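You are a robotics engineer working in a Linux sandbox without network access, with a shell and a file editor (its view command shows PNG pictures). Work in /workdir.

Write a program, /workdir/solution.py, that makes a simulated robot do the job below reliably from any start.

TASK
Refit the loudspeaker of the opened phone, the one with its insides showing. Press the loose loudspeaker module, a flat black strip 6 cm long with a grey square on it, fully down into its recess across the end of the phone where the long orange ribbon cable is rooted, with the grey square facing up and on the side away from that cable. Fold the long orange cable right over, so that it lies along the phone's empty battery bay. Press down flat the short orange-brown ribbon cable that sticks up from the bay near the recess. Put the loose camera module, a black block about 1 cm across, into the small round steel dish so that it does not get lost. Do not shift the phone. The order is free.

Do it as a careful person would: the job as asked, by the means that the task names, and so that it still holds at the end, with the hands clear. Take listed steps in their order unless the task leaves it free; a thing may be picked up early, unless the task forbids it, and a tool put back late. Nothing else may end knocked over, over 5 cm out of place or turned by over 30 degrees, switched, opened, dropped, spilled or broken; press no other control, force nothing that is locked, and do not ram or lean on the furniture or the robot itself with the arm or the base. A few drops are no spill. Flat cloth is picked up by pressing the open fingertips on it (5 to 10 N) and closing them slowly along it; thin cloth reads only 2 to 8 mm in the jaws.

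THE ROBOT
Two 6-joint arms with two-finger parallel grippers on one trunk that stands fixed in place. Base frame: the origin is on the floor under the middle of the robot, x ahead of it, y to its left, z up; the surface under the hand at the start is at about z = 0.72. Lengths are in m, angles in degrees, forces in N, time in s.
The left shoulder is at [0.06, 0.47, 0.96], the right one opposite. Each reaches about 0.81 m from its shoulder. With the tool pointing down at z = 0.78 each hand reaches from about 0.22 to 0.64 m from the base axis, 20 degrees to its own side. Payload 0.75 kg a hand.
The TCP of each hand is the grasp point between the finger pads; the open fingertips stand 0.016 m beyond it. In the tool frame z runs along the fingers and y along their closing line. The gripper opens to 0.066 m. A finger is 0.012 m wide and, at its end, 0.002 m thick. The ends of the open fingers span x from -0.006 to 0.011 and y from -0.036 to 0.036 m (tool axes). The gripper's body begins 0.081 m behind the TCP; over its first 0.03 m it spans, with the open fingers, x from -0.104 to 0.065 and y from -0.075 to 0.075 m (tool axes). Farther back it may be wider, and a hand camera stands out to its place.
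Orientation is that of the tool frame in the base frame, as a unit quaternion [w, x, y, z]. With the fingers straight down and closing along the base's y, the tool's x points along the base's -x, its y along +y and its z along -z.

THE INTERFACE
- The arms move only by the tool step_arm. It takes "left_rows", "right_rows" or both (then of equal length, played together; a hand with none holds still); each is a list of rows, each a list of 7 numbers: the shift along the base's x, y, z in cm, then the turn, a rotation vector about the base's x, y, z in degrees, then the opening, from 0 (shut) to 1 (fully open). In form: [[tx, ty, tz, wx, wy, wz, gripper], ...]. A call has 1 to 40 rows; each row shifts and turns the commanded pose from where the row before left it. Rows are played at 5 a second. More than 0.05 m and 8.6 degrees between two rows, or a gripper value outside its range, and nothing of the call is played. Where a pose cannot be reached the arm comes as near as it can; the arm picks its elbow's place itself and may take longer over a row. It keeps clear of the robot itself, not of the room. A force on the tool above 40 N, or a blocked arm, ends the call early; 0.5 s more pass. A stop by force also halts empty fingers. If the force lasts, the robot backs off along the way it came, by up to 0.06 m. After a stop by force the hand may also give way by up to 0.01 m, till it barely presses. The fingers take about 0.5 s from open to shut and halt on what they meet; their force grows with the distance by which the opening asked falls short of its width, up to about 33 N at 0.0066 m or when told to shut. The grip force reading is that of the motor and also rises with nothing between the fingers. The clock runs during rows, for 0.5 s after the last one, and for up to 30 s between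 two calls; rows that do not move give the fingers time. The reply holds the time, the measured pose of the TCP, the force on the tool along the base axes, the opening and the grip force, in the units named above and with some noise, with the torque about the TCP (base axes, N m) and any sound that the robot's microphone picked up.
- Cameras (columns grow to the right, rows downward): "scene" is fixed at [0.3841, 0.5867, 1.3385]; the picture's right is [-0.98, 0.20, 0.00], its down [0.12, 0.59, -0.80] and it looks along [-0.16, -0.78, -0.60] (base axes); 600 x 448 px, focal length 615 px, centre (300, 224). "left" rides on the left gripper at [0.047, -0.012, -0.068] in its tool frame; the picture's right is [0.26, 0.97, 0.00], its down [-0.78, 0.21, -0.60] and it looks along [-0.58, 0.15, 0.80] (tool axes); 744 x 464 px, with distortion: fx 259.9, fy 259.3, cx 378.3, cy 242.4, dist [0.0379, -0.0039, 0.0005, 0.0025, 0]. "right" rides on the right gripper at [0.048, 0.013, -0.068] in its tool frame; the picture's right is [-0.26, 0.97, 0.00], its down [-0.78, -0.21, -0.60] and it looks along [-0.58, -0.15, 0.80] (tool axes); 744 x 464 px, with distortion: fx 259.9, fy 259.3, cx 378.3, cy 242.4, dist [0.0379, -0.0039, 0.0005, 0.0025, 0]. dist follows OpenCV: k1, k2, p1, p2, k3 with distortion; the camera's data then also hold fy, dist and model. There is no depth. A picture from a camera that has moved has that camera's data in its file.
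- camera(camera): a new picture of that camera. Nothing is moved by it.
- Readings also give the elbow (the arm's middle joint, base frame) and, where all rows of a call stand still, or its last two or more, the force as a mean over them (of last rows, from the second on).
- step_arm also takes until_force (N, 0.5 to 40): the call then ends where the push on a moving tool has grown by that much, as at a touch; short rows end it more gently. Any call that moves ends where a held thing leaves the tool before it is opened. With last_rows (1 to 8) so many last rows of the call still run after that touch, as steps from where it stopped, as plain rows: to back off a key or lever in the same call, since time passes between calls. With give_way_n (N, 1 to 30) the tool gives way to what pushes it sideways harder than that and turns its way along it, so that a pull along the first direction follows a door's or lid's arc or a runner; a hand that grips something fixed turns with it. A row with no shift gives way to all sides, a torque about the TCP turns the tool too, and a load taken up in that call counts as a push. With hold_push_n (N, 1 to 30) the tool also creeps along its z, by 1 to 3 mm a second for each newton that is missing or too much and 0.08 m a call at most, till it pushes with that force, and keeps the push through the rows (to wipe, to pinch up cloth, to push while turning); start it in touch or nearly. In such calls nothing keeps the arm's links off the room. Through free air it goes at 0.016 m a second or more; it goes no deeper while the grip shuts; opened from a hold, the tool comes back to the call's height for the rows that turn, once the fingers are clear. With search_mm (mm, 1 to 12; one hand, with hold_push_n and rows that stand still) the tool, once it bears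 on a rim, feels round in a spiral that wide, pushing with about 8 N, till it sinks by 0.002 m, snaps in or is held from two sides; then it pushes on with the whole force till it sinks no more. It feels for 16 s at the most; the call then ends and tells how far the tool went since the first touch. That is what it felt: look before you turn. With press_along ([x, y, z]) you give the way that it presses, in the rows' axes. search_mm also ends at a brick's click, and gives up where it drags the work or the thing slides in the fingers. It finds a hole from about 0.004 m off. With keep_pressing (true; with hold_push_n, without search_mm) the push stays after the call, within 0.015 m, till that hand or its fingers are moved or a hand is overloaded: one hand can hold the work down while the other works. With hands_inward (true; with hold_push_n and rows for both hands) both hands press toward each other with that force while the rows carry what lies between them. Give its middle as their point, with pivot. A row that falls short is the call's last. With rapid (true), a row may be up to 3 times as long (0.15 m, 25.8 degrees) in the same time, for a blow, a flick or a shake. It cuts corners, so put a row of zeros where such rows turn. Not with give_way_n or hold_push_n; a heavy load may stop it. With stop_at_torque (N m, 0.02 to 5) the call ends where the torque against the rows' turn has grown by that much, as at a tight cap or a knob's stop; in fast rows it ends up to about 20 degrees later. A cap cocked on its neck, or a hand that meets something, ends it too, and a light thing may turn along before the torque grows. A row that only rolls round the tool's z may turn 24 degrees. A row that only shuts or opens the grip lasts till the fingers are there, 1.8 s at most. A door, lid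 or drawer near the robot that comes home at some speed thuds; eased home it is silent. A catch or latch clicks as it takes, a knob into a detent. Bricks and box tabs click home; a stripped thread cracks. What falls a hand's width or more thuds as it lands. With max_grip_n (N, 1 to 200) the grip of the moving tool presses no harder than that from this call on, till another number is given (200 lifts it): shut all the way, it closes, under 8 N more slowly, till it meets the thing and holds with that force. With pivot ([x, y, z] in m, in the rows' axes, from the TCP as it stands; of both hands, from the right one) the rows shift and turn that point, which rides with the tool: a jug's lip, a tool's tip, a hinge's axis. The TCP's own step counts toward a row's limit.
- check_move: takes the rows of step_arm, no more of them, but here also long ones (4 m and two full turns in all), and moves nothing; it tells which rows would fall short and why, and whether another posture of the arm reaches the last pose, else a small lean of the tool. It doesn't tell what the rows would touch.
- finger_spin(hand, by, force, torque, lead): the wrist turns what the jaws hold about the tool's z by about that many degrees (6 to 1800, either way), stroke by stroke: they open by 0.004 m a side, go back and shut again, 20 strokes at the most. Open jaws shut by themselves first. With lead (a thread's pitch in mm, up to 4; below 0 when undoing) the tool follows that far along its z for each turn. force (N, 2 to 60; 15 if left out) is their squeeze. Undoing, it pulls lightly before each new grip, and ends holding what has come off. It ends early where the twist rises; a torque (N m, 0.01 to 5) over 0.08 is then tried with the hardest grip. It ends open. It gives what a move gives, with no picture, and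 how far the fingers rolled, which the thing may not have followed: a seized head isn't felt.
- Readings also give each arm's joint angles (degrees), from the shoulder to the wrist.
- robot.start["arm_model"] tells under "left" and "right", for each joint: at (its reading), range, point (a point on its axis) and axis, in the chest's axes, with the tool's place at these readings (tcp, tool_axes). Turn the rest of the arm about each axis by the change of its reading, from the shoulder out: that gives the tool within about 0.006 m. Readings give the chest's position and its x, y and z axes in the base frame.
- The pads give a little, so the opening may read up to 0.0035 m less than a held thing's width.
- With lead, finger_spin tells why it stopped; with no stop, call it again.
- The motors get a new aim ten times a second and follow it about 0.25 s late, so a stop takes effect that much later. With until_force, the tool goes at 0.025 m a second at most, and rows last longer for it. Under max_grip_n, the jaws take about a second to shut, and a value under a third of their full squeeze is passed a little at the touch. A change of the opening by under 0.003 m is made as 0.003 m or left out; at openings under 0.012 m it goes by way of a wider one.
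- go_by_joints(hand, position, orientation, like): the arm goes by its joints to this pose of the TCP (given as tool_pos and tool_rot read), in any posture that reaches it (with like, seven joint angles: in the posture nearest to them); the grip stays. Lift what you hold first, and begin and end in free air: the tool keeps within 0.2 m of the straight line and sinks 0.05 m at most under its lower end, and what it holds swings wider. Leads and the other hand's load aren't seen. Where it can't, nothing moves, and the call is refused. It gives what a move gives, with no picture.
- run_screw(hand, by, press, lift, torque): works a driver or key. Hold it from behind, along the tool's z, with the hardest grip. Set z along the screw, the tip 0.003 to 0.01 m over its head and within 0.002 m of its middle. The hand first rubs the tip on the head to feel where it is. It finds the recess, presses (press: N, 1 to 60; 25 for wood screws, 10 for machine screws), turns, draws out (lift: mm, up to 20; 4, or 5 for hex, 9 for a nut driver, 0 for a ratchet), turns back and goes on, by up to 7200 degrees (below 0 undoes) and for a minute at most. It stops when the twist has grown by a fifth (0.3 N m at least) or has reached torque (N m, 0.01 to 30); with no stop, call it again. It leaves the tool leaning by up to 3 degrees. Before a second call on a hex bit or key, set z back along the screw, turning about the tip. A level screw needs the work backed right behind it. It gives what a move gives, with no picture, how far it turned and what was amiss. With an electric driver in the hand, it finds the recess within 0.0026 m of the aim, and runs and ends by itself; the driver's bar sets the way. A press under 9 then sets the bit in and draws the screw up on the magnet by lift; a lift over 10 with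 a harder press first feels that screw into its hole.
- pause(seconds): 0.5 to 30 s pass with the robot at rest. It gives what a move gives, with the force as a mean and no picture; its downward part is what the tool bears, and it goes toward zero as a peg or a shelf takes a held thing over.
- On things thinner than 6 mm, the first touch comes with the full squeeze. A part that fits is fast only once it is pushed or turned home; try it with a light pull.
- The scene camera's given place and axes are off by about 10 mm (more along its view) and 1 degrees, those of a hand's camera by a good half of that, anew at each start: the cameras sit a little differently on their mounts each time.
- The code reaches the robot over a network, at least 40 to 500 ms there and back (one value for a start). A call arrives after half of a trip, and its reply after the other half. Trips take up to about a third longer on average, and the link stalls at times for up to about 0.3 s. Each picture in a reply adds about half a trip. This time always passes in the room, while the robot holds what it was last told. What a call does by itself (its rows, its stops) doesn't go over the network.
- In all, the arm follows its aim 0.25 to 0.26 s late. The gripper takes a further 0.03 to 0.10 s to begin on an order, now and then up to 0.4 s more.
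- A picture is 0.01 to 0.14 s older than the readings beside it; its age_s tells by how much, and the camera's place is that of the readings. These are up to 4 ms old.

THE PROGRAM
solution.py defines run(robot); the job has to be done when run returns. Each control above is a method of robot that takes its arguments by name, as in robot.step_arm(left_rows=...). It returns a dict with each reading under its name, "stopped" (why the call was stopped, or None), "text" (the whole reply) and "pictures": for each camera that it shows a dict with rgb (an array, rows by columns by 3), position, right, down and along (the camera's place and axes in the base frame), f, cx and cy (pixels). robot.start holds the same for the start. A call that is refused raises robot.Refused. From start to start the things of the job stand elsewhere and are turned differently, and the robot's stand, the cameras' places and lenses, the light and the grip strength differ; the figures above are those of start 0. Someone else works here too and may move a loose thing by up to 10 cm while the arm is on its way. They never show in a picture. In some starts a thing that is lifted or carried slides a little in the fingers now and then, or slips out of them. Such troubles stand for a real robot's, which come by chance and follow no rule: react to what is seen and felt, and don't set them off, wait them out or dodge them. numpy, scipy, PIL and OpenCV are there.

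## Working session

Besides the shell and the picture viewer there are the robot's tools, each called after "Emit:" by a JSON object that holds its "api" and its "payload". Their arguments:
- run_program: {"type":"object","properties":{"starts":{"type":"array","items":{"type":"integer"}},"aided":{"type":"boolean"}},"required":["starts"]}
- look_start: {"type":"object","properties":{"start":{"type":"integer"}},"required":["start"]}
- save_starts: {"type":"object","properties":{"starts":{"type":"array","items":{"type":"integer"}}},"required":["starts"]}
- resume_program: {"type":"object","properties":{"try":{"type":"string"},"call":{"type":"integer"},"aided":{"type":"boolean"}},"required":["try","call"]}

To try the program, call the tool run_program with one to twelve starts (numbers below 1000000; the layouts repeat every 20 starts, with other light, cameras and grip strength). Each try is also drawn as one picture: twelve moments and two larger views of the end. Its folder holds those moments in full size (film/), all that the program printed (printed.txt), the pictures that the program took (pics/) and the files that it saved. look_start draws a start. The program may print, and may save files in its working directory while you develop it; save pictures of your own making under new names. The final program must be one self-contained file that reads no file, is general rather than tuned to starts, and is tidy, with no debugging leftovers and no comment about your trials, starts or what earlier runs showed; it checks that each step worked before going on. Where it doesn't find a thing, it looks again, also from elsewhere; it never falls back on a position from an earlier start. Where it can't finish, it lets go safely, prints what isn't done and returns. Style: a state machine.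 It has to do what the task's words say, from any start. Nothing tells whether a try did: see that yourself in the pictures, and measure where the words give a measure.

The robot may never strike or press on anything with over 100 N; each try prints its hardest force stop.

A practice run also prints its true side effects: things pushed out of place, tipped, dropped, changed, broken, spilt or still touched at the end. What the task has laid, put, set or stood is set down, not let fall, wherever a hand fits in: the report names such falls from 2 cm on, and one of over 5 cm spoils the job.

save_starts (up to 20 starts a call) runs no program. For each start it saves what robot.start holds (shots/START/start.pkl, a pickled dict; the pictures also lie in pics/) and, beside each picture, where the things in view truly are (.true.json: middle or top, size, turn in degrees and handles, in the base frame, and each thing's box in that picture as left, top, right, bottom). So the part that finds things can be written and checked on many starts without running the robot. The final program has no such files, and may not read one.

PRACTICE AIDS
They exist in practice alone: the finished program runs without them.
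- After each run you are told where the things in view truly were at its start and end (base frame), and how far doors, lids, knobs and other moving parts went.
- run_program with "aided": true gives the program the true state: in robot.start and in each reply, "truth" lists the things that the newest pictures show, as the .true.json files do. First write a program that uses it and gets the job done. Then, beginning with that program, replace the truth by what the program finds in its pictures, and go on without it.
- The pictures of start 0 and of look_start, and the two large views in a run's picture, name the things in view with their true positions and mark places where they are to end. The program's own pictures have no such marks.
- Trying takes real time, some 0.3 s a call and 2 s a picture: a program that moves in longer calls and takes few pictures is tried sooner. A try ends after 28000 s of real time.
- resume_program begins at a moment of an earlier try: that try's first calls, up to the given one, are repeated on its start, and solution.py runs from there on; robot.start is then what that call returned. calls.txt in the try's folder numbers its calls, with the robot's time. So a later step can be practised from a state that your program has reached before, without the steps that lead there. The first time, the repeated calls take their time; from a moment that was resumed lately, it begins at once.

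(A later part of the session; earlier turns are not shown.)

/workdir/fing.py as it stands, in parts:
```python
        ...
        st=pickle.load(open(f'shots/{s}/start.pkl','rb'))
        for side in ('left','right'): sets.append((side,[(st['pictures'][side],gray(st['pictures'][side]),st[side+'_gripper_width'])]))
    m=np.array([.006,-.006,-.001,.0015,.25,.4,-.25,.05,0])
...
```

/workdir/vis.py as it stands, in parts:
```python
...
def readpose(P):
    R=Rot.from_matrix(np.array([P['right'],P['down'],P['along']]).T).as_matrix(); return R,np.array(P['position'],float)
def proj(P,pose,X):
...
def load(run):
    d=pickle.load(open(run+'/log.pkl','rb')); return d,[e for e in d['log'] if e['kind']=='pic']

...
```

View /workdir/v/m.png

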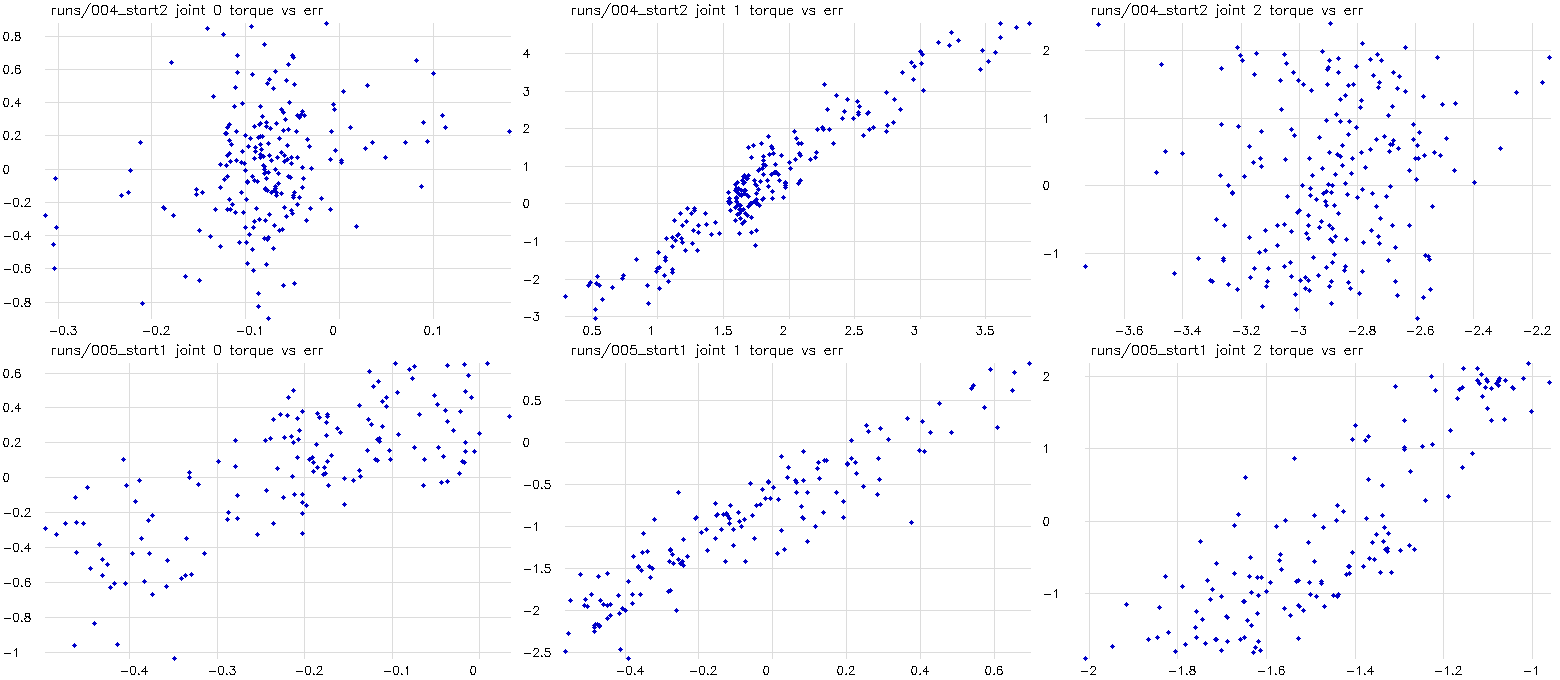

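```bash
cd /workdir
mkdir -p src; cat > src/10_geometry.py <<'E'
"""Refit a phone's loudspeaker, lay down its two ribbon cables and put its camera module in the dish.

Each hand calibrates its camera on its own fingertips and its joints on the grain of the table.
All lengths are in metres; angles are in radians unless a name says otherwise.
"""
import itertools

import cv2
import numpy as np
from scipy.spatial.transform import Rotation

TABLE = 0.72
MM = 0.001
X, Y, Z = np.eye(3)


class Failed(Exception):
    """A step did not work; the message says what was seen."""


# ---------------------------------------------------------------- geometry

def turn(vector):
    """Rotation matrix of a rotation vector."""
    return cv2.Rodrigues(np.array(vector, float))[0]


def turn_vector(matrix):
    return Rotation.from_matrix(matrix).as_rotvec()


def unit(vectors):
    vectors = np.asarray(vectors, float)
    return vectors / np.maximum(np.linalg.norm(vectors, axis=-1, keepdims=True), 1e-12)


def wrapped(angle, period=2 * np.pi):
    return (angle + period / 2) % period - period / 2


class Pose:
    """A rigid placement; `pose @ other` chains placements or maps points."""

    def __init__(self, R=np.eye(3), t=(0, 0, 0)):
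        self.R, self.t = np.array(R, float), np.array(t, float)

    @classmethod
    def flat(cls, x, y, yaw, z=TABLE):
        return cls(turn(Z * yaw), (x, y, z))

    def __matmul__(self, other):
        if isinstance(other, Pose):
            return Pose(self.R @ other.R, self.R @ other.t + self.t)
        return np.asarray(other, float) @ self.R.T + self.t

    def inv(self):
        return Pose(self.R.T, -self.t @ self.R)

    def moved(self, step):
        """Shifted by step[:3] and, if given, turned about its own origin by step[3:]."""
        return Pose(turn(step[3:]) @ self.R if len(step) > 3 else self.R, self.t + step[:3])

    def step_to(self, other):
        return np.r_[other.t - self.t, turn_vector(other.R @ self.R.T)]

    @property
    def yaw(self):
        return np.arctan2(self.R[1, 0], self.R[0, 0])


def solve(misfit, x, spread, softness=0.7, rounds=4):
    """Robust least squares: minimise misfit(x), with x expected within `spread` of zero."""
    x, prior = np.array(x, float), np.ones(len(x)) / np.square(spread)
    for _ in range(rounds):
        r = misfit(x)
        J = np.stack([(misfit(x + 1e-6 * e) - r) / 1e-6 for e in np.eye(len(x))], 1)
        scale = max(softness, 1.5 * np.median(np.abs(r))) if len(r) else softness
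        weighted = J.T / (1 + (r / scale) ** 2)
        x -= np.linalg.solve(weighted @ J + np.diag(prior), weighted @ r + prior * x)
    return x

E
cat > src/20_views.py <<'E'

# ---------------------------------------------------------------- pictures

TIP = Pose(t=(0.0025, 0, 0.016))        # middle of the fingers' ends, in the tool frame
TIP_HALF_WIDTH = 4.9 * MM
TIP_THICKNESS = 2.1 * MM
FULL_OPENING = 0.066
OUTER_EDGE = np.array([0.205, 0.43, -1])    # run of a finger's edges, back from its end
INNER_EDGE = np.array([-0.354, 0.096, -1])


def sample(image, pixels):
    """Values of a one-channel float image at these pixels; NaN outside it."""
    flat = pixels.reshape(1, -1, 2).astype(np.float32)
    parts = [cv2.remap(image, flat[:, i:i + 30000], None, cv2.INTER_LINEAR, borderValue=np.nan)
             for i in range(0, flat.shape[1], 30000)]
    return np.concatenate(parts, 1).reshape(pixels.shape[:-1])


def blurred(image, sigma, weight=None):
    if weight is None:
        return cv2.GaussianBlur(image, (0, 0), sigma)
    return blurred(image * weight, sigma) / (blurred(weight, sigma) + 1e-6)


def disc(size):
    return cv2.getStructuringElement(cv2.MORPH_ELLIPSE, (size, size))


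def given_place(picture):
    axes = np.array([picture["right"], picture["down"], picture["along"]]).T
    return Pose(Rotation.from_matrix(axes).as_matrix(), picture["position"])


class Grid:
    """A level raster of points around the origin of `frame`; rows run along its x, columns along its y."""

    def __init__(self, frame, half_x, half_y, cell):
        self.frame, self.cell = frame, cell
        self.half = np.array([round(half_x / cell), round(half_y / cell)])

    def at(self, cells):
        xy = (np.asarray(cells, float) - self.half) * self.cell
        return self.frame @ np.concatenate([xy, np.zeros_like(xy[..., :1])], -1)

    def cell_of(self, points):
        return (self.frame.inv() @ points)[..., :2] / self.cell + self.half

    def points(self):
        return self.at(np.moveaxis(np.indices(2 * self.half + 1), 0, -1))


class View:
    """A hand camera's picture, with the camera's true pose once that is known."""

    def __init__(self, picture, arm, joints):
        self.arm, self.joints, self.opening = arm, joints, arm.opening
        self.pose = given_place(picture)
        self.focal = np.array([picture["f"], picture.get("fy", picture["f"])])
        self.centre = np.array([picture["cx"], picture["cy"]]) - 0.5
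        self.dist = np.array(picture.get("dist", np.zeros(5)), float)
        self.rgb = picture["rgb"].astype(np.float32)
        self.grey = self.rgb.mean(2)
        self._sort_pixels()

    def _sort_pixels(self):
        """Take the table's colour as the reference for tint and brightness, and mask the bare table."""
        smooth = blurred(self.rgb, 1.2) + 4
        level = smooth.mean(2)
        red, blue = np.log(smooth[..., 0] / smooth[..., 1]), np.log(smooth[..., 2] / smooth[..., 1])
        sandy = (level > 0.5 * np.percentile(level, 90)) & (red - blue > 0.2)
        if sandy.sum() < 1000:
            sandy = level >= np.percentile(level, 90)
        self.table_level = np.median(level[sandy])
        self.red = red - np.median(red[sandy])
        self.yellow = blue / min(np.median(blue[sandy]), -0.1)
        self.light = level / self.table_level
        wood = (np.abs(self.red) < 0.13) & (self.yellow > 0.3) & (self.yellow < 1.7) & (self.light > 0.4)
        wood = cv2.morphologyEx(wood.astype(np.uint8), cv2.MORPH_OPEN, disc(5))
        _, labels, stats, _ = cv2.connectedComponentsWithStats(1 - wood)
        speck = stats[:, cv2.CC_STAT_AREA] < 500
        speck[np.unique(labels[self.light < 0.3])] = False
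        self.wood = (wood | speck[labels]).astype(np.float32)

    @property
    def cell(self):
        """What one pixel covers on the table below the camera."""
        return (self.pose.t[2] - TABLE) / self.focal[0]

    def project(self, points, pose=None):
        local = (pose or self.pose).inv() @ points
        depth = np.maximum(local[..., 2], 1e-3)
        x, y = local[..., 0] / depth, local[..., 1] / depth
        k1, k2, p1, p2, _ = self.dist
        r = np.minimum(x * x + y * y, 6)
        gain = 1 + k1 * r + k2 * r * r
        bent = np.stack([x * gain + 2 * p1 * x * y + p2 * (r + 2 * x * x),
                         y * gain + 2 * p2 * x * y + p1 * (r + 2 * y * y)], -1)
        return bent * self.focal + self.centre

    def rays(self, pixels):
        bent = ((np.asarray(pixels, float) - self.centre) / self.focal).reshape(-1, 1, 2)
        straight = cv2.undistortPointsIter(bent, np.eye(3), self.dist, None, None, (3, 20, 1e-9)).reshape(-1, 2)
        return np.c_[straight, np.ones(len(straight))]

    def ground(self, rays, pose=None, z=TABLE):
        pose = pose or self.pose
        way = rays @ pose.R.T
        return pose.t + way * ((z - pose.t[2]) / np.minimum(way[:, 2], -1e-3))[:, None]

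    def from_above(self, grid, *images):
        """The images as they would look on the grid; NaN where the picture does not reach."""
        pixels = self.project(grid.points()).astype(np.float32)
        return [cv2.remap(image, pixels, None, cv2.INTER_LINEAR, borderValue=np.nan) for image in images]

    def clear(self, margin=2):
        """1 where the hand's own fingers do not hide the room."""
        mask = np.ones(self.grey.shape, np.uint8)
        for side in (-1, 1):
            rings = []
            for back, front, rear, inner, outer in ((0, 4.9, -4.9, 0, 2.1), (35, 15, -17.5, 3, 17.5),
                                                    (50, 22, -23, 4, 32), (75, 24, -27, 4, 36), (100, 24, -27, 4, 36)):
                rings.append([(x * MM, side * (self.opening / 2 + y * MM), -back * MM)
                              for x in (front, rear) for y in (inner, outer)])
            for near, far in zip(rings, rings[1:]):
                corners = np.array(near + far)
                spans = np.linspace(corners[:, None], corners[None], 9).reshape(-1, 3)
                spans = spans[(self.arm.mount.inv() @ spans)[:, 2] > 0.008]
                if len(spans):
                    pixels = np.clip(self.project(spans, self.arm.mount), -3000, 3000)
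                    cv2.fillConvexPoly(mask, cv2.convexHull(np.round(pixels).astype(np.int32)), 0)
        return cv2.erode(mask, disc(2 * margin + 1)).astype(np.float32)


class Edges:
    """Points on the edges of a thing, each with the edge's run and the direction to its brighter side."""

    def __init__(self, lines, spacing):
        rows = []
        for start, end, brighter in lines:
            start, end = np.array(start, float), np.array(end, float)
            count = max(2, round(np.linalg.norm(end - start) / spacing))
            rows += [(start + (end - start) * (k + 1) / (count + 1), unit(end - start), unit(brighter))
                     for k in range(count)]
        self.points, self.run, self.brighter = np.moveaxis(np.array(rows), 1, 0)

    def seen(self, view, camera):
        """Pixels and pixel normals of the edges, for a camera placed in the thing's frame."""
        pixels = view.project(self.points, camera)
        normals = unit(view.project(self.points + 1e-4 * self.run, camera) - pixels)[:, ::-1] * (1, -1)
        side = ((view.project(self.points + 1e-4 * self.brighter, camera) - pixels) * normals).sum(1)
        return pixels, normals * np.where(side < 0, -1, 1)[:, None]

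    def find(self, view, image, camera, reach, least, clear=None):
        """Look across each edge for the rise in brightness; gives a misfit function and who was found."""
        pixels, normals = self.seen(view, camera)
        steps = np.arange(-reach - 1.5, reach + 1.6, 0.5)
        profile = sample(image, pixels[:, None] + normals[:, None] * steps[:, None])
        rise, steps = np.nan_to_num(profile[:, 4:] - profile[:, :-4], nan=-1), steps[2:-2]
        best = (rise * (1 - 0.3 * (steps / reach) ** 2))[:, 1:-1].argmax(1) + 1
        before, peak, after = (rise[np.arange(len(best)), best + k] for k in (-1, 0, 1))
        offset = steps[best] + 0.25 * np.clip((before - after) / np.minimum(before - 2 * peak + after, -1e-9), -2, 2)
        visible = np.isfinite(profile).all(1) if clear is None else sample(clear, pixels) > 0.99
        found = visible & (peak > least) & (peak > 0.9 * np.maximum(before, after))
        marks, normals = (pixels + normals * offset[:, None])[found], normals[found]
        return lambda pose: ((view.project(self.points[found], pose) - marks) * normals).sum(1), found, visible


def finger_edges(opening):
    lines = []
    for side in (-1, 1):
        mirror = np.array([1, side, 1])
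        front = np.array([TIP_HALF_WIDTH, opening / 2, 0]) * mirror
        rear = front * (-1, 1, 1)
        outer = front + Y * side * TIP_THICKNESS
        lines += [(front, rear, Z - Y * side), (outer, outer + 0.025 * OUTER_EDGE * mirror, X + Y * side),
                  (rear, rear + 0.025 * INNER_EDGE * mirror, -X - Y * side)]
    return Edges(lines, 1.5 * MM)


def find_mount(views, nominal):
    """The camera's pose in the fingertip frame, from the fingers' outline in pictures at one opening."""
    view, edges = views[0], finger_edges(views[0].opening)
    image = np.minimum(np.max([v.grey / v.table_level for v in views], 0), 0.85).astype(np.float32)
    pixels, normals = edges.seen(view, nominal)
    shift = np.zeros(3)
    for span, step, across in ((0.02, 0.002, 5), (0.003, 0.0007, 2.5)):
        ticks = np.arange(-span, span + 1e-9, step)
        shifts = shift + np.array(list(itertools.product(ticks, ticks, 2 * ticks))) @ nominal.R.T
        pixels, soft = view.project(edges.points - shifts[:, None], nominal), blurred(image, across / 2)
        contrast = sample(soft, pixels + normals * across) - sample(soft, pixels - normals * across)
        shift = shifts[np.nan_to_num(contrast).mean(1).argmax()]
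    step = np.r_[shift, 0, 0, 0]
    for reach in (5, 3, 2):
        misfit, found, _ = edges.find(view, image, nominal.moved(step), reach, 0.06)
        step = solve(lambda s: misfit(nominal.moved(s)), step, [0.03] * 3 + [0.025] * 3, 0.4)
    if (np.abs(misfit(nominal.moved(step))) < 0.7).sum() < 0.6 * len(found):
        raise Failed("the fingertips are not clear in the picture")
    return nominal.moved(step)


def match_grain(first, second, search):
    """Rays of the same marks in the table's grain, as seen in two views."""
    none, half = np.zeros((0, 3)), 10
    low = min(first, second, key=lambda v: v.cell)
    cell, span = max(first.cell, second.cell), 1.5 * (low.pose.t[2] - TABLE)
    grid = Grid(Pose(t=(*low.ground(Z[None])[0, :2], TABLE)), span, span, cell)
    textures, masks = [], []
    for view in (first, second):
        shade = blurred(np.log(view.rgb[..., :2].mean(2) + 10), 0.6 * cell / view.cell)
        shade, mask = np.nan_to_num(view.from_above(grid, shade, cv2.erode(view.wood, disc(5))))
        mask = (mask > 0.99).astype(np.float32)
        textures.append((blurred(shade, 0.8, mask) - blurred(shade, 5, mask)) * mask)
        masks.append(cv2.blur(mask, (2 * half + 1,) * 2))
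    usable = ((masks[0] > 0.9) & (masks[1] > 0.7)).astype(np.uint8)
    corners = cv2.goodFeaturesToTrack(textures[0], 200, 0.003, 9, mask=usable, blockSize=7)
    if corners is None:
        return none, none
    reach = int(search / cell) + 2
    here, there = (np.pad(texture, half + reach) for texture in textures)
    size, pairs = 2 * half + 1, []
    for col, row in corners.reshape(-1, 2).astype(int):
        score = cv2.matchTemplate(there[row:row + size + 2 * reach, col:col + size + 2 * reach],
                                  here[row + reach:row + reach + size, col + reach:col + reach + size],
                                  cv2.TM_CCOEFF_NORMED)
        i, j = np.unravel_index(score.argmax(), score.shape)
        if score[i, j] < 0.6 or min(i, j) == 0 or max(i, j) == 2 * reach:
            continue
        w = score[i - 1:i + 2, j - 1:j + 2]
        skew = (w[2, 2] + w[0, 0] - w[0, 2] - w[2, 0]) / 4
        bend = np.array([[w[2, 1] + w[0, 1] - 2 * w[1, 1], skew], [skew, w[1, 2] + w[1, 0] - 2 * w[1, 1]]])
        if np.linalg.eigvalsh(bend).max() < -0.015:
            fine = np.linalg.solve(bend, [w[0, 1] - w[2, 1], w[1, 0] - w[1, 2]]) / 2
            pairs.append([row, col, row + i - reach + fine[0], col + j - reach + fine[1]])
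    if len(pairs) < 10:
        return none, none
    pairs = np.array(pairs)
    _, agree = cv2.findHomography(pairs[:, :2], pairs[:, 2:], cv2.USAC_MAGSAC, 1.5)
    if agree is None or agree.sum() < 10:
        return none, none
    pairs = pairs[agree.ravel() > 0]
    local = first.pose.inv() @ grid.at(pairs[:, :2]), second.pose.inv() @ grid.at(pairs[:, 2:])
    return [points / points[:, 2:] for points in local]


def grain_misfit(view, pose, rays, other_pose, other_rays):
    """By how many pixels the table marks of one view miss their twins in another."""
    local = other_pose.inv() @ view.ground(rays, pose)
    return ((local[:, :2] / local[:, 2:] - other_rays[:, :2]) * view.focal).ravel()

E
cat > src/30_arm.py <<'E'

# ---------------------------------------------------------------- arms

JOINTS = [0, 1, 3, 4, 5, 6]                             # the readings that belong to real joints
WRIST_BACK = 0.216                                      # from the fingertips to the wrist's centre
STIFFNESS = np.array([100, 132, 227, 60, 60, 15])       # N m per radian
FRICTION = np.radians([0.15, 1.3, 0.35, 0.25, 0.35, 0.25])  # how far each joint trails its command
OFFSET_SPREAD = np.r_[np.radians([0.3, 0.5, 0.5, 4, 4, 6]), 1 * MM, 1 * MM, 5 * MM]


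class Arm:
    """One arm, steered by the true pose of its fingertips in spite of friction and false readings."""

    def __init__(self, robot, side):
        self.robot, self.side = robot, side
        self.sign = 1 if side == "left" else -1
        model, chest = robot.start["arm_model"][side], np.array(robot.start["chest position"])
        self.zero, self.limits = np.radians(model["at"])[JOINTS], np.radians(model["range"])[JOINTS]
        self.pivots, self.axes = np.array(model["point"])[JOINTS] + chest, unit(model["axis"])[JOINTS]
        self.shoulder = self.pivots[1]
        tool_axes = Rotation.from_matrix(np.array(model["tool_axes"]).T).as_matrix()
        self.tool = Pose(tool_axes, chest + model["tcp"])
        self.offsets, self.residual = np.zeros(9), np.zeros(6)
        self._take(robot.start)
        self.given_mount = self.mount = self._read_tip().inv() @ given_place(robot.start["pictures"][side])
        self.command, self.grip = self.joints.copy(), self.opening
        self.trail = np.stack([np.zeros(6), FRICTION], 1)
        self.trail_doubt = np.array([np.diag([np.radians(1.5), f / 4]) ** 2 for f in FRICTION])

    # -- kinematics

    def forward(self, joints):
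        """Fingertip pose and Jacobian for these joint angles."""
        chain, axes, pivots = Pose(), [], []
        for axis, pivot, angle in zip(self.axes, self.pivots, joints - self.zero):
            axes.append(chain.R @ axis)
            pivots.append(chain @ pivot)
            R = turn(axis * angle)
            chain = chain @ Pose(R, pivot - R @ pivot)
        tip = chain @ self.tool @ TIP
        return tip, np.vstack([np.cross(axes, tip.t - pivots).T, np.transpose(axes)])

    def inverse(self, tip, seed):
        """Joint angles near `seed` that give this fingertip pose, or None."""
        joints = np.array(seed)
        for _ in range(40):
            pose, J = self.forward(joints)
            error = pose.step_to(tip)
            if np.abs(error).max() < 1e-5:
                return joints
            step = np.linalg.solve(J.T @ J + 1e-6 * np.eye(6), J.T @ error)
            joints += step * min(1, 0.3 / np.abs(step).max())
        return None

    def modelled(self, joints, offsets):
        return self.forward(joints + offsets[:6])[0].moved(offsets[6:])

    @property
    def tip(self):
        """The true pose of the fingertips, as well as it is known."""
        return self.modelled(self.joints, self.offsets).moved(self.residual)

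    def joints_for(self, tip, seed):
        """The joint readings at which the fingertips truly have this pose, or None if out of easy reach."""
        goal = tip.moved(-self.residual).moved(-self.offsets[6:])
        joints = self.inverse(goal, seed + self.offsets[:6])
        if joints is None:
            return None
        joints = joints - self.offsets[:6]
        spare = np.minimum(joints - self.limits[:, 0], self.limits[:, 1] - joints)
        return joints if (spare > np.radians([4, 3, 12, 4, 4, 4])).all() else None

    # -- readings

    def _read_tip(self):
        w, x, y, z = self.reply[self.side + "_tool_rot"]
        return Pose(Rotation.from_quat([x, y, z, w]).as_matrix(), self.reply[self.side + "_tool_pos"]) @ TIP

    def _take(self, reply):
        self.reply = reply
        coarse = np.radians(reply[self.side + "_joint angles"])[JOINTS]
        fine = self.inverse(self._read_tip(), coarse)
        self.joints = coarse if fine is None else fine
        self.opening = reply[self.side + "_gripper_width"]
        self.force = np.array(reply[self.side + "_ft_force"])

    def photograph(self):
        picture = self.robot.camera(camera=self.side)["pictures"][self.side]
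        joints = self.inverse(given_place(picture) @ self.given_mount.inv(), self.joints)
        if joints is not None:
            self.joints = joints
        view = View(picture, self, self.joints)
        view.pose = self.tip @ self.mount
        return view

    # -- motion

    def _play(self, commands, **options):
        """Send the motors through these joint commands, one row each or more where the step is long."""
        rows, before = [], self.forward(self.command)[0] @ TIP.inv()
        for command in commands:
            after = self.forward(command)[0] @ TIP.inv()
            step = before.step_to(after)
            parts = int(max(np.linalg.norm(step[:3]) / 0.048, np.linalg.norm(step[3:]) / 0.145)) + 1
            row = [*(step[:3] * 100 / parts), *np.degrees(step[3:] / parts), np.clip(self.grip / FULL_OPENING, 0, 1)]
            rows += [[float(value) for value in row]] * parts
            before = after
        self.command = commands[-1]
        for first in range(0, len(rows), 40):
            self._take(self.robot.step_arm(**{self.side + "_rows": rows[first:first + 40]}, **options))
            if self.reply["stopped"]:
                self.command = self.joints - self.trail[:, 0]
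                raise Failed(f"the {self.side} arm was stopped: {self.reply['stopped']}")

    def _learn_trail(self, goal, way, travel):
        """Update each joint's sag and friction from how far it missed its goal."""
        for k in np.flatnonzero(np.abs(way) > 0.5):
            row, doubt = np.array([1, -way[k]]), self.trail_doubt[k]
            doubt += np.diag([np.radians(0.03) + 0.02 * travel, FRICTION[k] * (0.02 + 0.2 * min(travel, 1))]) ** 2
            gain = doubt @ row / (row @ doubt @ row + np.radians(0.12) ** 2)
            self.trail[k] += gain * (self.joints[k] - goal[k])
            self.trail[k, 1] = np.clip(self.trail[k, 1], 0.3 * FRICTION[k], 2 * FRICTION[k])
            doubt -= np.outer(gain, row @ doubt)

    def follow(self, tips, pace=0.02, free=True):
        """Move the fingertips straight through these poses, `pace` a row, pushing each joint through its friction."""
        goals, pose = [self.joints], self.tip
        for tip in tips:
            step = pose.step_to(tip)
            count = int(max(np.linalg.norm(step[:3]) / pace, np.linalg.norm(step[3:]) / min(6 * pace, 0.12))) + 1
            for k in range(1, count + 1):
                goals.append(self.joints_for(pose.moved(step * k / count), goals[-1]))
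                if goals[-1] is None:
                    raise Failed(f"the {self.side} arm cannot reach {tip.t.round(3)}")
            pose = tip
        sag, friction = self.trail.T
        way, anchor, commands = np.zeros(6), goals[0], []
        for goal in goals[1:]:
            moving = np.abs(goal - anchor) > np.radians(0.025)
            way, anchor = np.where(moving, np.sign(goal - anchor), way), np.where(moving, goal, anchor)
            commands.append(goal - sag + way * friction)
        eased = goals[-1] - sag + way * friction * (1, 0.3, 0.7, 1, 1, 1)
        self._play(commands + [commands[-1]] * 2 + [eased])
        if free:
            self._learn_trail(goals[-1], way, np.linalg.norm((goals[-1] - goals[0])[:5]))

    def go(self, tip, pace=0.02, within=1 * MM, tries=4):
        """Move to this pose and correct until the fingertips rest within that distance of it."""
        for _ in range(tries):
            self.follow([tip], pace)
            error = self.tip.step_to(tip)
            if np.linalg.norm(error[:3]) < within and np.linalg.norm(error[3:]) < max(0.008, 8 * within):
                break

    def set_opening(self, width, **options):
        self.grip = width
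        self._play([self.command] * 3, **options)

E
cat > build.py <<'E'
import glob
s='\n'.join(open(f).read().rstrip('\n')+'\n' for f in sorted(glob.glob('/workdir/src/*.py')))
open('/workdir/core.py','w').write(s)
E
cat > dev.py <<'E'
"""dev only: logging proxy"""
import pickle,sys,traceback,numpy as np
np.set_printoptions(suppress=True,linewidth=200)
class Rec:
    def __init__(s,robot): s._r=robot; s.start=robot.start; s.Refused=robot.Refused; s.log=[]
    def __getattr__(s,name):
        f=getattr(s._r,name)
        def call(**kw):
            r=f(**kw); s.log.append((name,kw,r))
            extra=[l for l in r['text'].split('\n') if not l.startswith(('time_s','left_','right_','chest','taken')) and 'joints allow' not in l]
            if extra or r.get('stopped'): print('   [call %d %s]'%(len(s.log),name),r.get('stopped'),extra)
            return r
        return call
    def save(s): pickle.dump(dict(start=s.start,log=s.log),open('rec.pkl','wb'))
class Refused(Exception): pass
class End(BaseException): pass
class Replay:
    """feeds a recorded run back to the program"""
    Refused=Refused
    def __init__(s,run): d=pickle.load(open(run+'/rec.pkl','rb')); s.start=d['start']; s.rec=d['log']; s.n=0
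    def __getattr__(s,name):
        if name.startswith('__'): raise AttributeError(name)
        def call(**kw):
            if s.n>=len(s.rec) or s.rec[s.n][0]!=name: raise End(f'replay ends at {s.n}')
            s.n+=1; return s.rec[s.n-1][2]
        return call
E
python3 build.py
cat > solution.py <<'E'
import sys; sys.path.insert(0,'/workdir')
from core import *
from dev import *
def hand(lean,heading=0.0,flip=True):
    return turn(Z*heading)@turn(-Y*np.radians(lean))@(np.diag([1.,-1,-1]) if flip else np.diag([-1.,1,-1]))
def run(robot):
    R=Rec(robot)
    try: body(R)
    finally: R.save()
def body(robot):
    L=Arm(robot,'left'); A=Arm(robot,'right')
    def rep(a,tip,tag): 
        e=-a.tip.step_to(tip); print(tag,a.side,tip.t.round(3),'err',(e[:3]*1000).round(1),np.degrees(e[3:]).round(2),'sag',np.degrees(a.trail[:,0]).round(2),'fr',np.degrees(a.trail[:,1]).round(2))
    for a in (L,A):
        tip=Pose(hand(20),(0.36,0.3*a.sign,0.93)); tool=tip@TIP.inv()
        seed=np.radians([35,10,100,-10,60,-130]); q=a.inverse(tip,seed); print(np.degrees(q))
        x,y,z,w=Rotation.from_matrix(tool.R).as_quat()
        a._take(robot.go_by_joints(hand=a.side,position=tool.t.tolist(),orientation=[w,x,y,z],like=np.degrees(np.insert(q,2,0)).tolist()))
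        a.command=q; print(a.reply['time_s'],np.degrees(a.joints-q).round(2)); rep(a,tip,'gbj')
    rng=np.random.default_rng(0)
    for p,lean in [((0.40,-0.1,0.88),25),((0.5,-0.1,0.85),30),((0.36,-0.03,0.85),10),((0.35,-0.12,0.80),0),((0.35,-0.12,0.77),0),((0.35,-0.12,0.76),0),((0.35,-0.12,0.79),0),((0.33,-0.14,0.79),20),((0.48,-0.14,0.79),20)]:
        tip=Pose(hand(lean),p)
        for k in range(3): A.follow([tip]); rep(A,tip,k)
    for k in range(12):
        tip=Pose(hand(20),np.array((0.48,-0.14,0.79))+rng.normal(0,.0015,3)*[1,1,0.3])
        for k in range(3): A.follow([tip]); rep(A,tip,k)
    A.follow([Pose(hand(20),(0.4,-0.14,0.88))])
    for x in (0.29,0.34):
      for y in (-0.13,-0.03):
        for lean in (0,15,30):
            st=(A.forward(A.command)[0]@TIP.inv()).step_to(Pose(hand(lean),(x,y,0.725))@TIP.inv())
            r=robot.check_move(right_rows=[[*map(float,st[:3]*100),*map(float,np.degrees(st[3:])),1.0]]); print(x,y,lean,{k:v for k,v in r.items() if k not in('text','pictures')})
E
```

```text
(no output)
```

Emit:
{"api": "run_program", "payload": {"starts": [6]}}

```text
start 6: the program ran to its end; ended at 105 s after 78 calls; force stops 0; side effects: none; picture: runs/006_start6/film.png
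truly, at the start (base frame, m): old loudspeaker module middle [0.437, 0.05, 0.722], turned -90.0 degrees; phone speaker seat top [0.292, -0.028, 0.722], turned -92.0 degrees; wide orange flat cable middle [0.325, -0.025, 0.742], turned to 60.0 degrees (shut 0.0, open 180.0); short brown flat cable middle [0.271, -0.002, 0.738], turned to 52.0 degrees (shut 0.0, open 100.0); front camera module middle [0.481, -0.086, 0.722], turned -17.0 degrees; steel screw dish middle [0.532, 0.048, 0.728], turned 58.0 degrees; swivel cap middle [0.385, 0.158, 0.728], turned to 0.0 degrees (shut 0.0, open 360.0); precision screwdriver middle [0.339, 0.194, 0.726], turned -37.0 degrees; blue flux box middle [0.461, 0.244, 0.75], turned -46.0 degrees; white pry card middle [0.419, 0.163, 0.72], turned -90.0 degrees; sim eject pin middle [0.367, 0.206, 0.72], turned -90.0 degrees; solder paste box middle [0.428, 0.263, 0.738], turned -115.0 degrees; navy tin lid middle [0.399, 0.283, 0.736], turned -90.0 degrees; fine tweezer leaf middle [0.285, 0.168, 0.724], turned to 8.2 degrees (shut 0.0, open 8.0); fine tweezers middle [0.293, 0.175, 0.724], turned 1.0 degrees; perforated tweezer leaf middle [0.291, 0.207, 0.726], turned to 1.7 degrees (shut 0.0, open 2.0)
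truly, at the end (base frame, m): old loudspeaker module middle [0.437, 0.05, 0.722], turned -90.0 degrees; phone speaker seat top [0.291, -0.026, 0.722], turned -92.0 degrees; wide orange flat cable middle [0.323, -0.02, 0.744], turned to 71.2 degrees (shut 0.0, open 180.0); short brown flat cable middle [0.27, 0.0, 0.738], turned to 52.0 degrees (shut 0.0, open 100.0); front camera module middle [0.481, -0.086, 0.722], turned -17.0 degrees; steel screw dish middle [0.532, 0.048, 0.728], turned 58.0 degrees; wide cable plug middle [0.337, -0.059, 0.786], turned to -25.0 degrees (shut -25.0, open 1.0); wide cable middle middle [0.33, -0.035, 0.77], turned to -25.0 degrees (shut -25.0, open 1.0); old phone battery pull tab middle [0.386, -0.144, 0.722], turned to -9.0 degrees (shut -9.0, open 180.0); old phone battery middle [0.358, -0.116, 0.722], turned -136.0 degrees; screen cleaner spray trigger middle [0.409, 0.475, 0.9], turned to -0.0 degrees (shut 0.0, open 20.0); old phone battery lead middle [0.38, -0.065, 0.723], turned to -0.1 degrees (shut -10.0, open 170.0); navy tin lid middle [0.399, 0.283, 0.736], turned -90.0 degrees; navy tip cleaner tin middle [0.399, 0.283, 0.73], turned -90.0 degrees; amber heat tape roll middle [0.433, 0.308, 0.74], turned -90.0 degrees; solder paste box middle [0.428, 0.263, 0.738], turned -115.0 degrees
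truly, parts that move: wide orange flat cable turns from 0 (shut) to 180 (open) degrees: 60 at the start, 60 to 72.3 on the way, 71.2 at the end; short brown flat cable turns from 0 (shut) to 100 (open) degrees: 52 at the start, 52 to 52 on the way, 52 at the end; swivel cap turns from 0 (shut) to 360 (open) degrees: 0 at the start, 0 to 0 on the way, 0 at the end; fine tweezer leaf turns from 0 (shut) to 8 (open) degrees: 8.2 at the start, 8.2 to 8.2 on the way, 8.2 at the end; perforated tweezer leaf turns from 0 (shut) to 2 (open) degrees: 1.7 at the start, 1.7 to 1.7 on the way, 1.7 at the end; screen cleaner spray trigger turns from 0 (shut) to 20 (open) degrees: -0 at the start, -0 to -0 on the way, -0 at the end; ports drawer slides from 0 (shut) to 105 (open) mm: 0 at the start, 0 to 0 on the way, 0 at the end; brackets drawer slides from 0 (shut) to 105 (open) mm: 0 at the start, 0 to 0 on the way, 0 at the end
 ["right hand would fall short: row 1 (row 1: the arm would meet the robot's body; short by 0.045 m and 1.0 degrees; no clear posture reaches the last pose from here; it does with the tool turned by [0.0, 15.0, 0.0] degrees about the base axes)"]
0.29 -0.03 15 {'stopped': None, 'right hand would fall short': "row 1 (row 1: the arm would meet the robot's body; short by 0.045 m and 1.0 degrees; no clear posture reaches the last pose from here; it does with the tool turned by [0.0, 15.0, 0.0] degrees about the base axes)"}
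   [call 72 check_move] None ["right hand would fall short: row 1 (row 1: the arm would meet the robot's body; short by 0.079 m and 3.0 degrees; no clear posture reaches the last pose from here)"]
0.29 -0.03 30 {'stopped': None, 'right hand would fall short': "row 1 (row 1: the arm would meet the robot's body; short by 0.079 m and 3.0 degrees; no clear posture reaches the last pose from here)"}
   [call 73 check_move] None ['every row is in reach']
0.34 -0.13 0 {'stopped': None, 'every row is in reach': ''}
   [call 74 check_move] None ['every row is in reach']
0.34 -0.13 15 {'stopped': None, 'every row is in reach': ''}
   [call 75 check_move] None ["right hand would fall short: row 1 (row 1: the arm would meet the robot's body; short by 0.017 m and 1.0 degrees; no clear posture reaches the last pose from here; it does with the tool turned by [-9.0, 11.0, -5.0] degrees about the base axes)"]
0.34 -0.13 30 {'stopped': None, 'right hand would fall short': "row 1 (row 1: the arm would meet the robot's body; short by 0.017 m and 1.0 degrees; no clear posture reaches the last pose from here; it does with the tool turned by [-9.0, 11.0, -5.0] degrees about the base axes)"}
   [call 76 check_move] None ['every row is in reach']
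0.34 -0.03 0 {'stopped': None, 'every row is in reach': ''}
   [call 77 check_move] None ['every row is in reach']
0.34 -0.03 15 {'stopped': None, 'every row is in reach': ''}
   [call 78 check_move] None ["right hand would fall short: row 1 (row 1: the arm would meet the robot's body; short by 0.02 m and 1.0 degrees; no clear posture reaches the last pose from here; it does with the tool turned by [-9.0, 11.0, -5.0] degrees about the base axes)"]
0.34 -0.03 30 {'stopped': None, 'right hand would fall short': "row 1 (row 1: the arm would meet the robot's body; short by 0.02 m and 1.0 degrees; no clear posture reaches the last pose from here; it does with the tool turned by [-9.0, 11.0, -5.0] degrees about the base axes)"}
```

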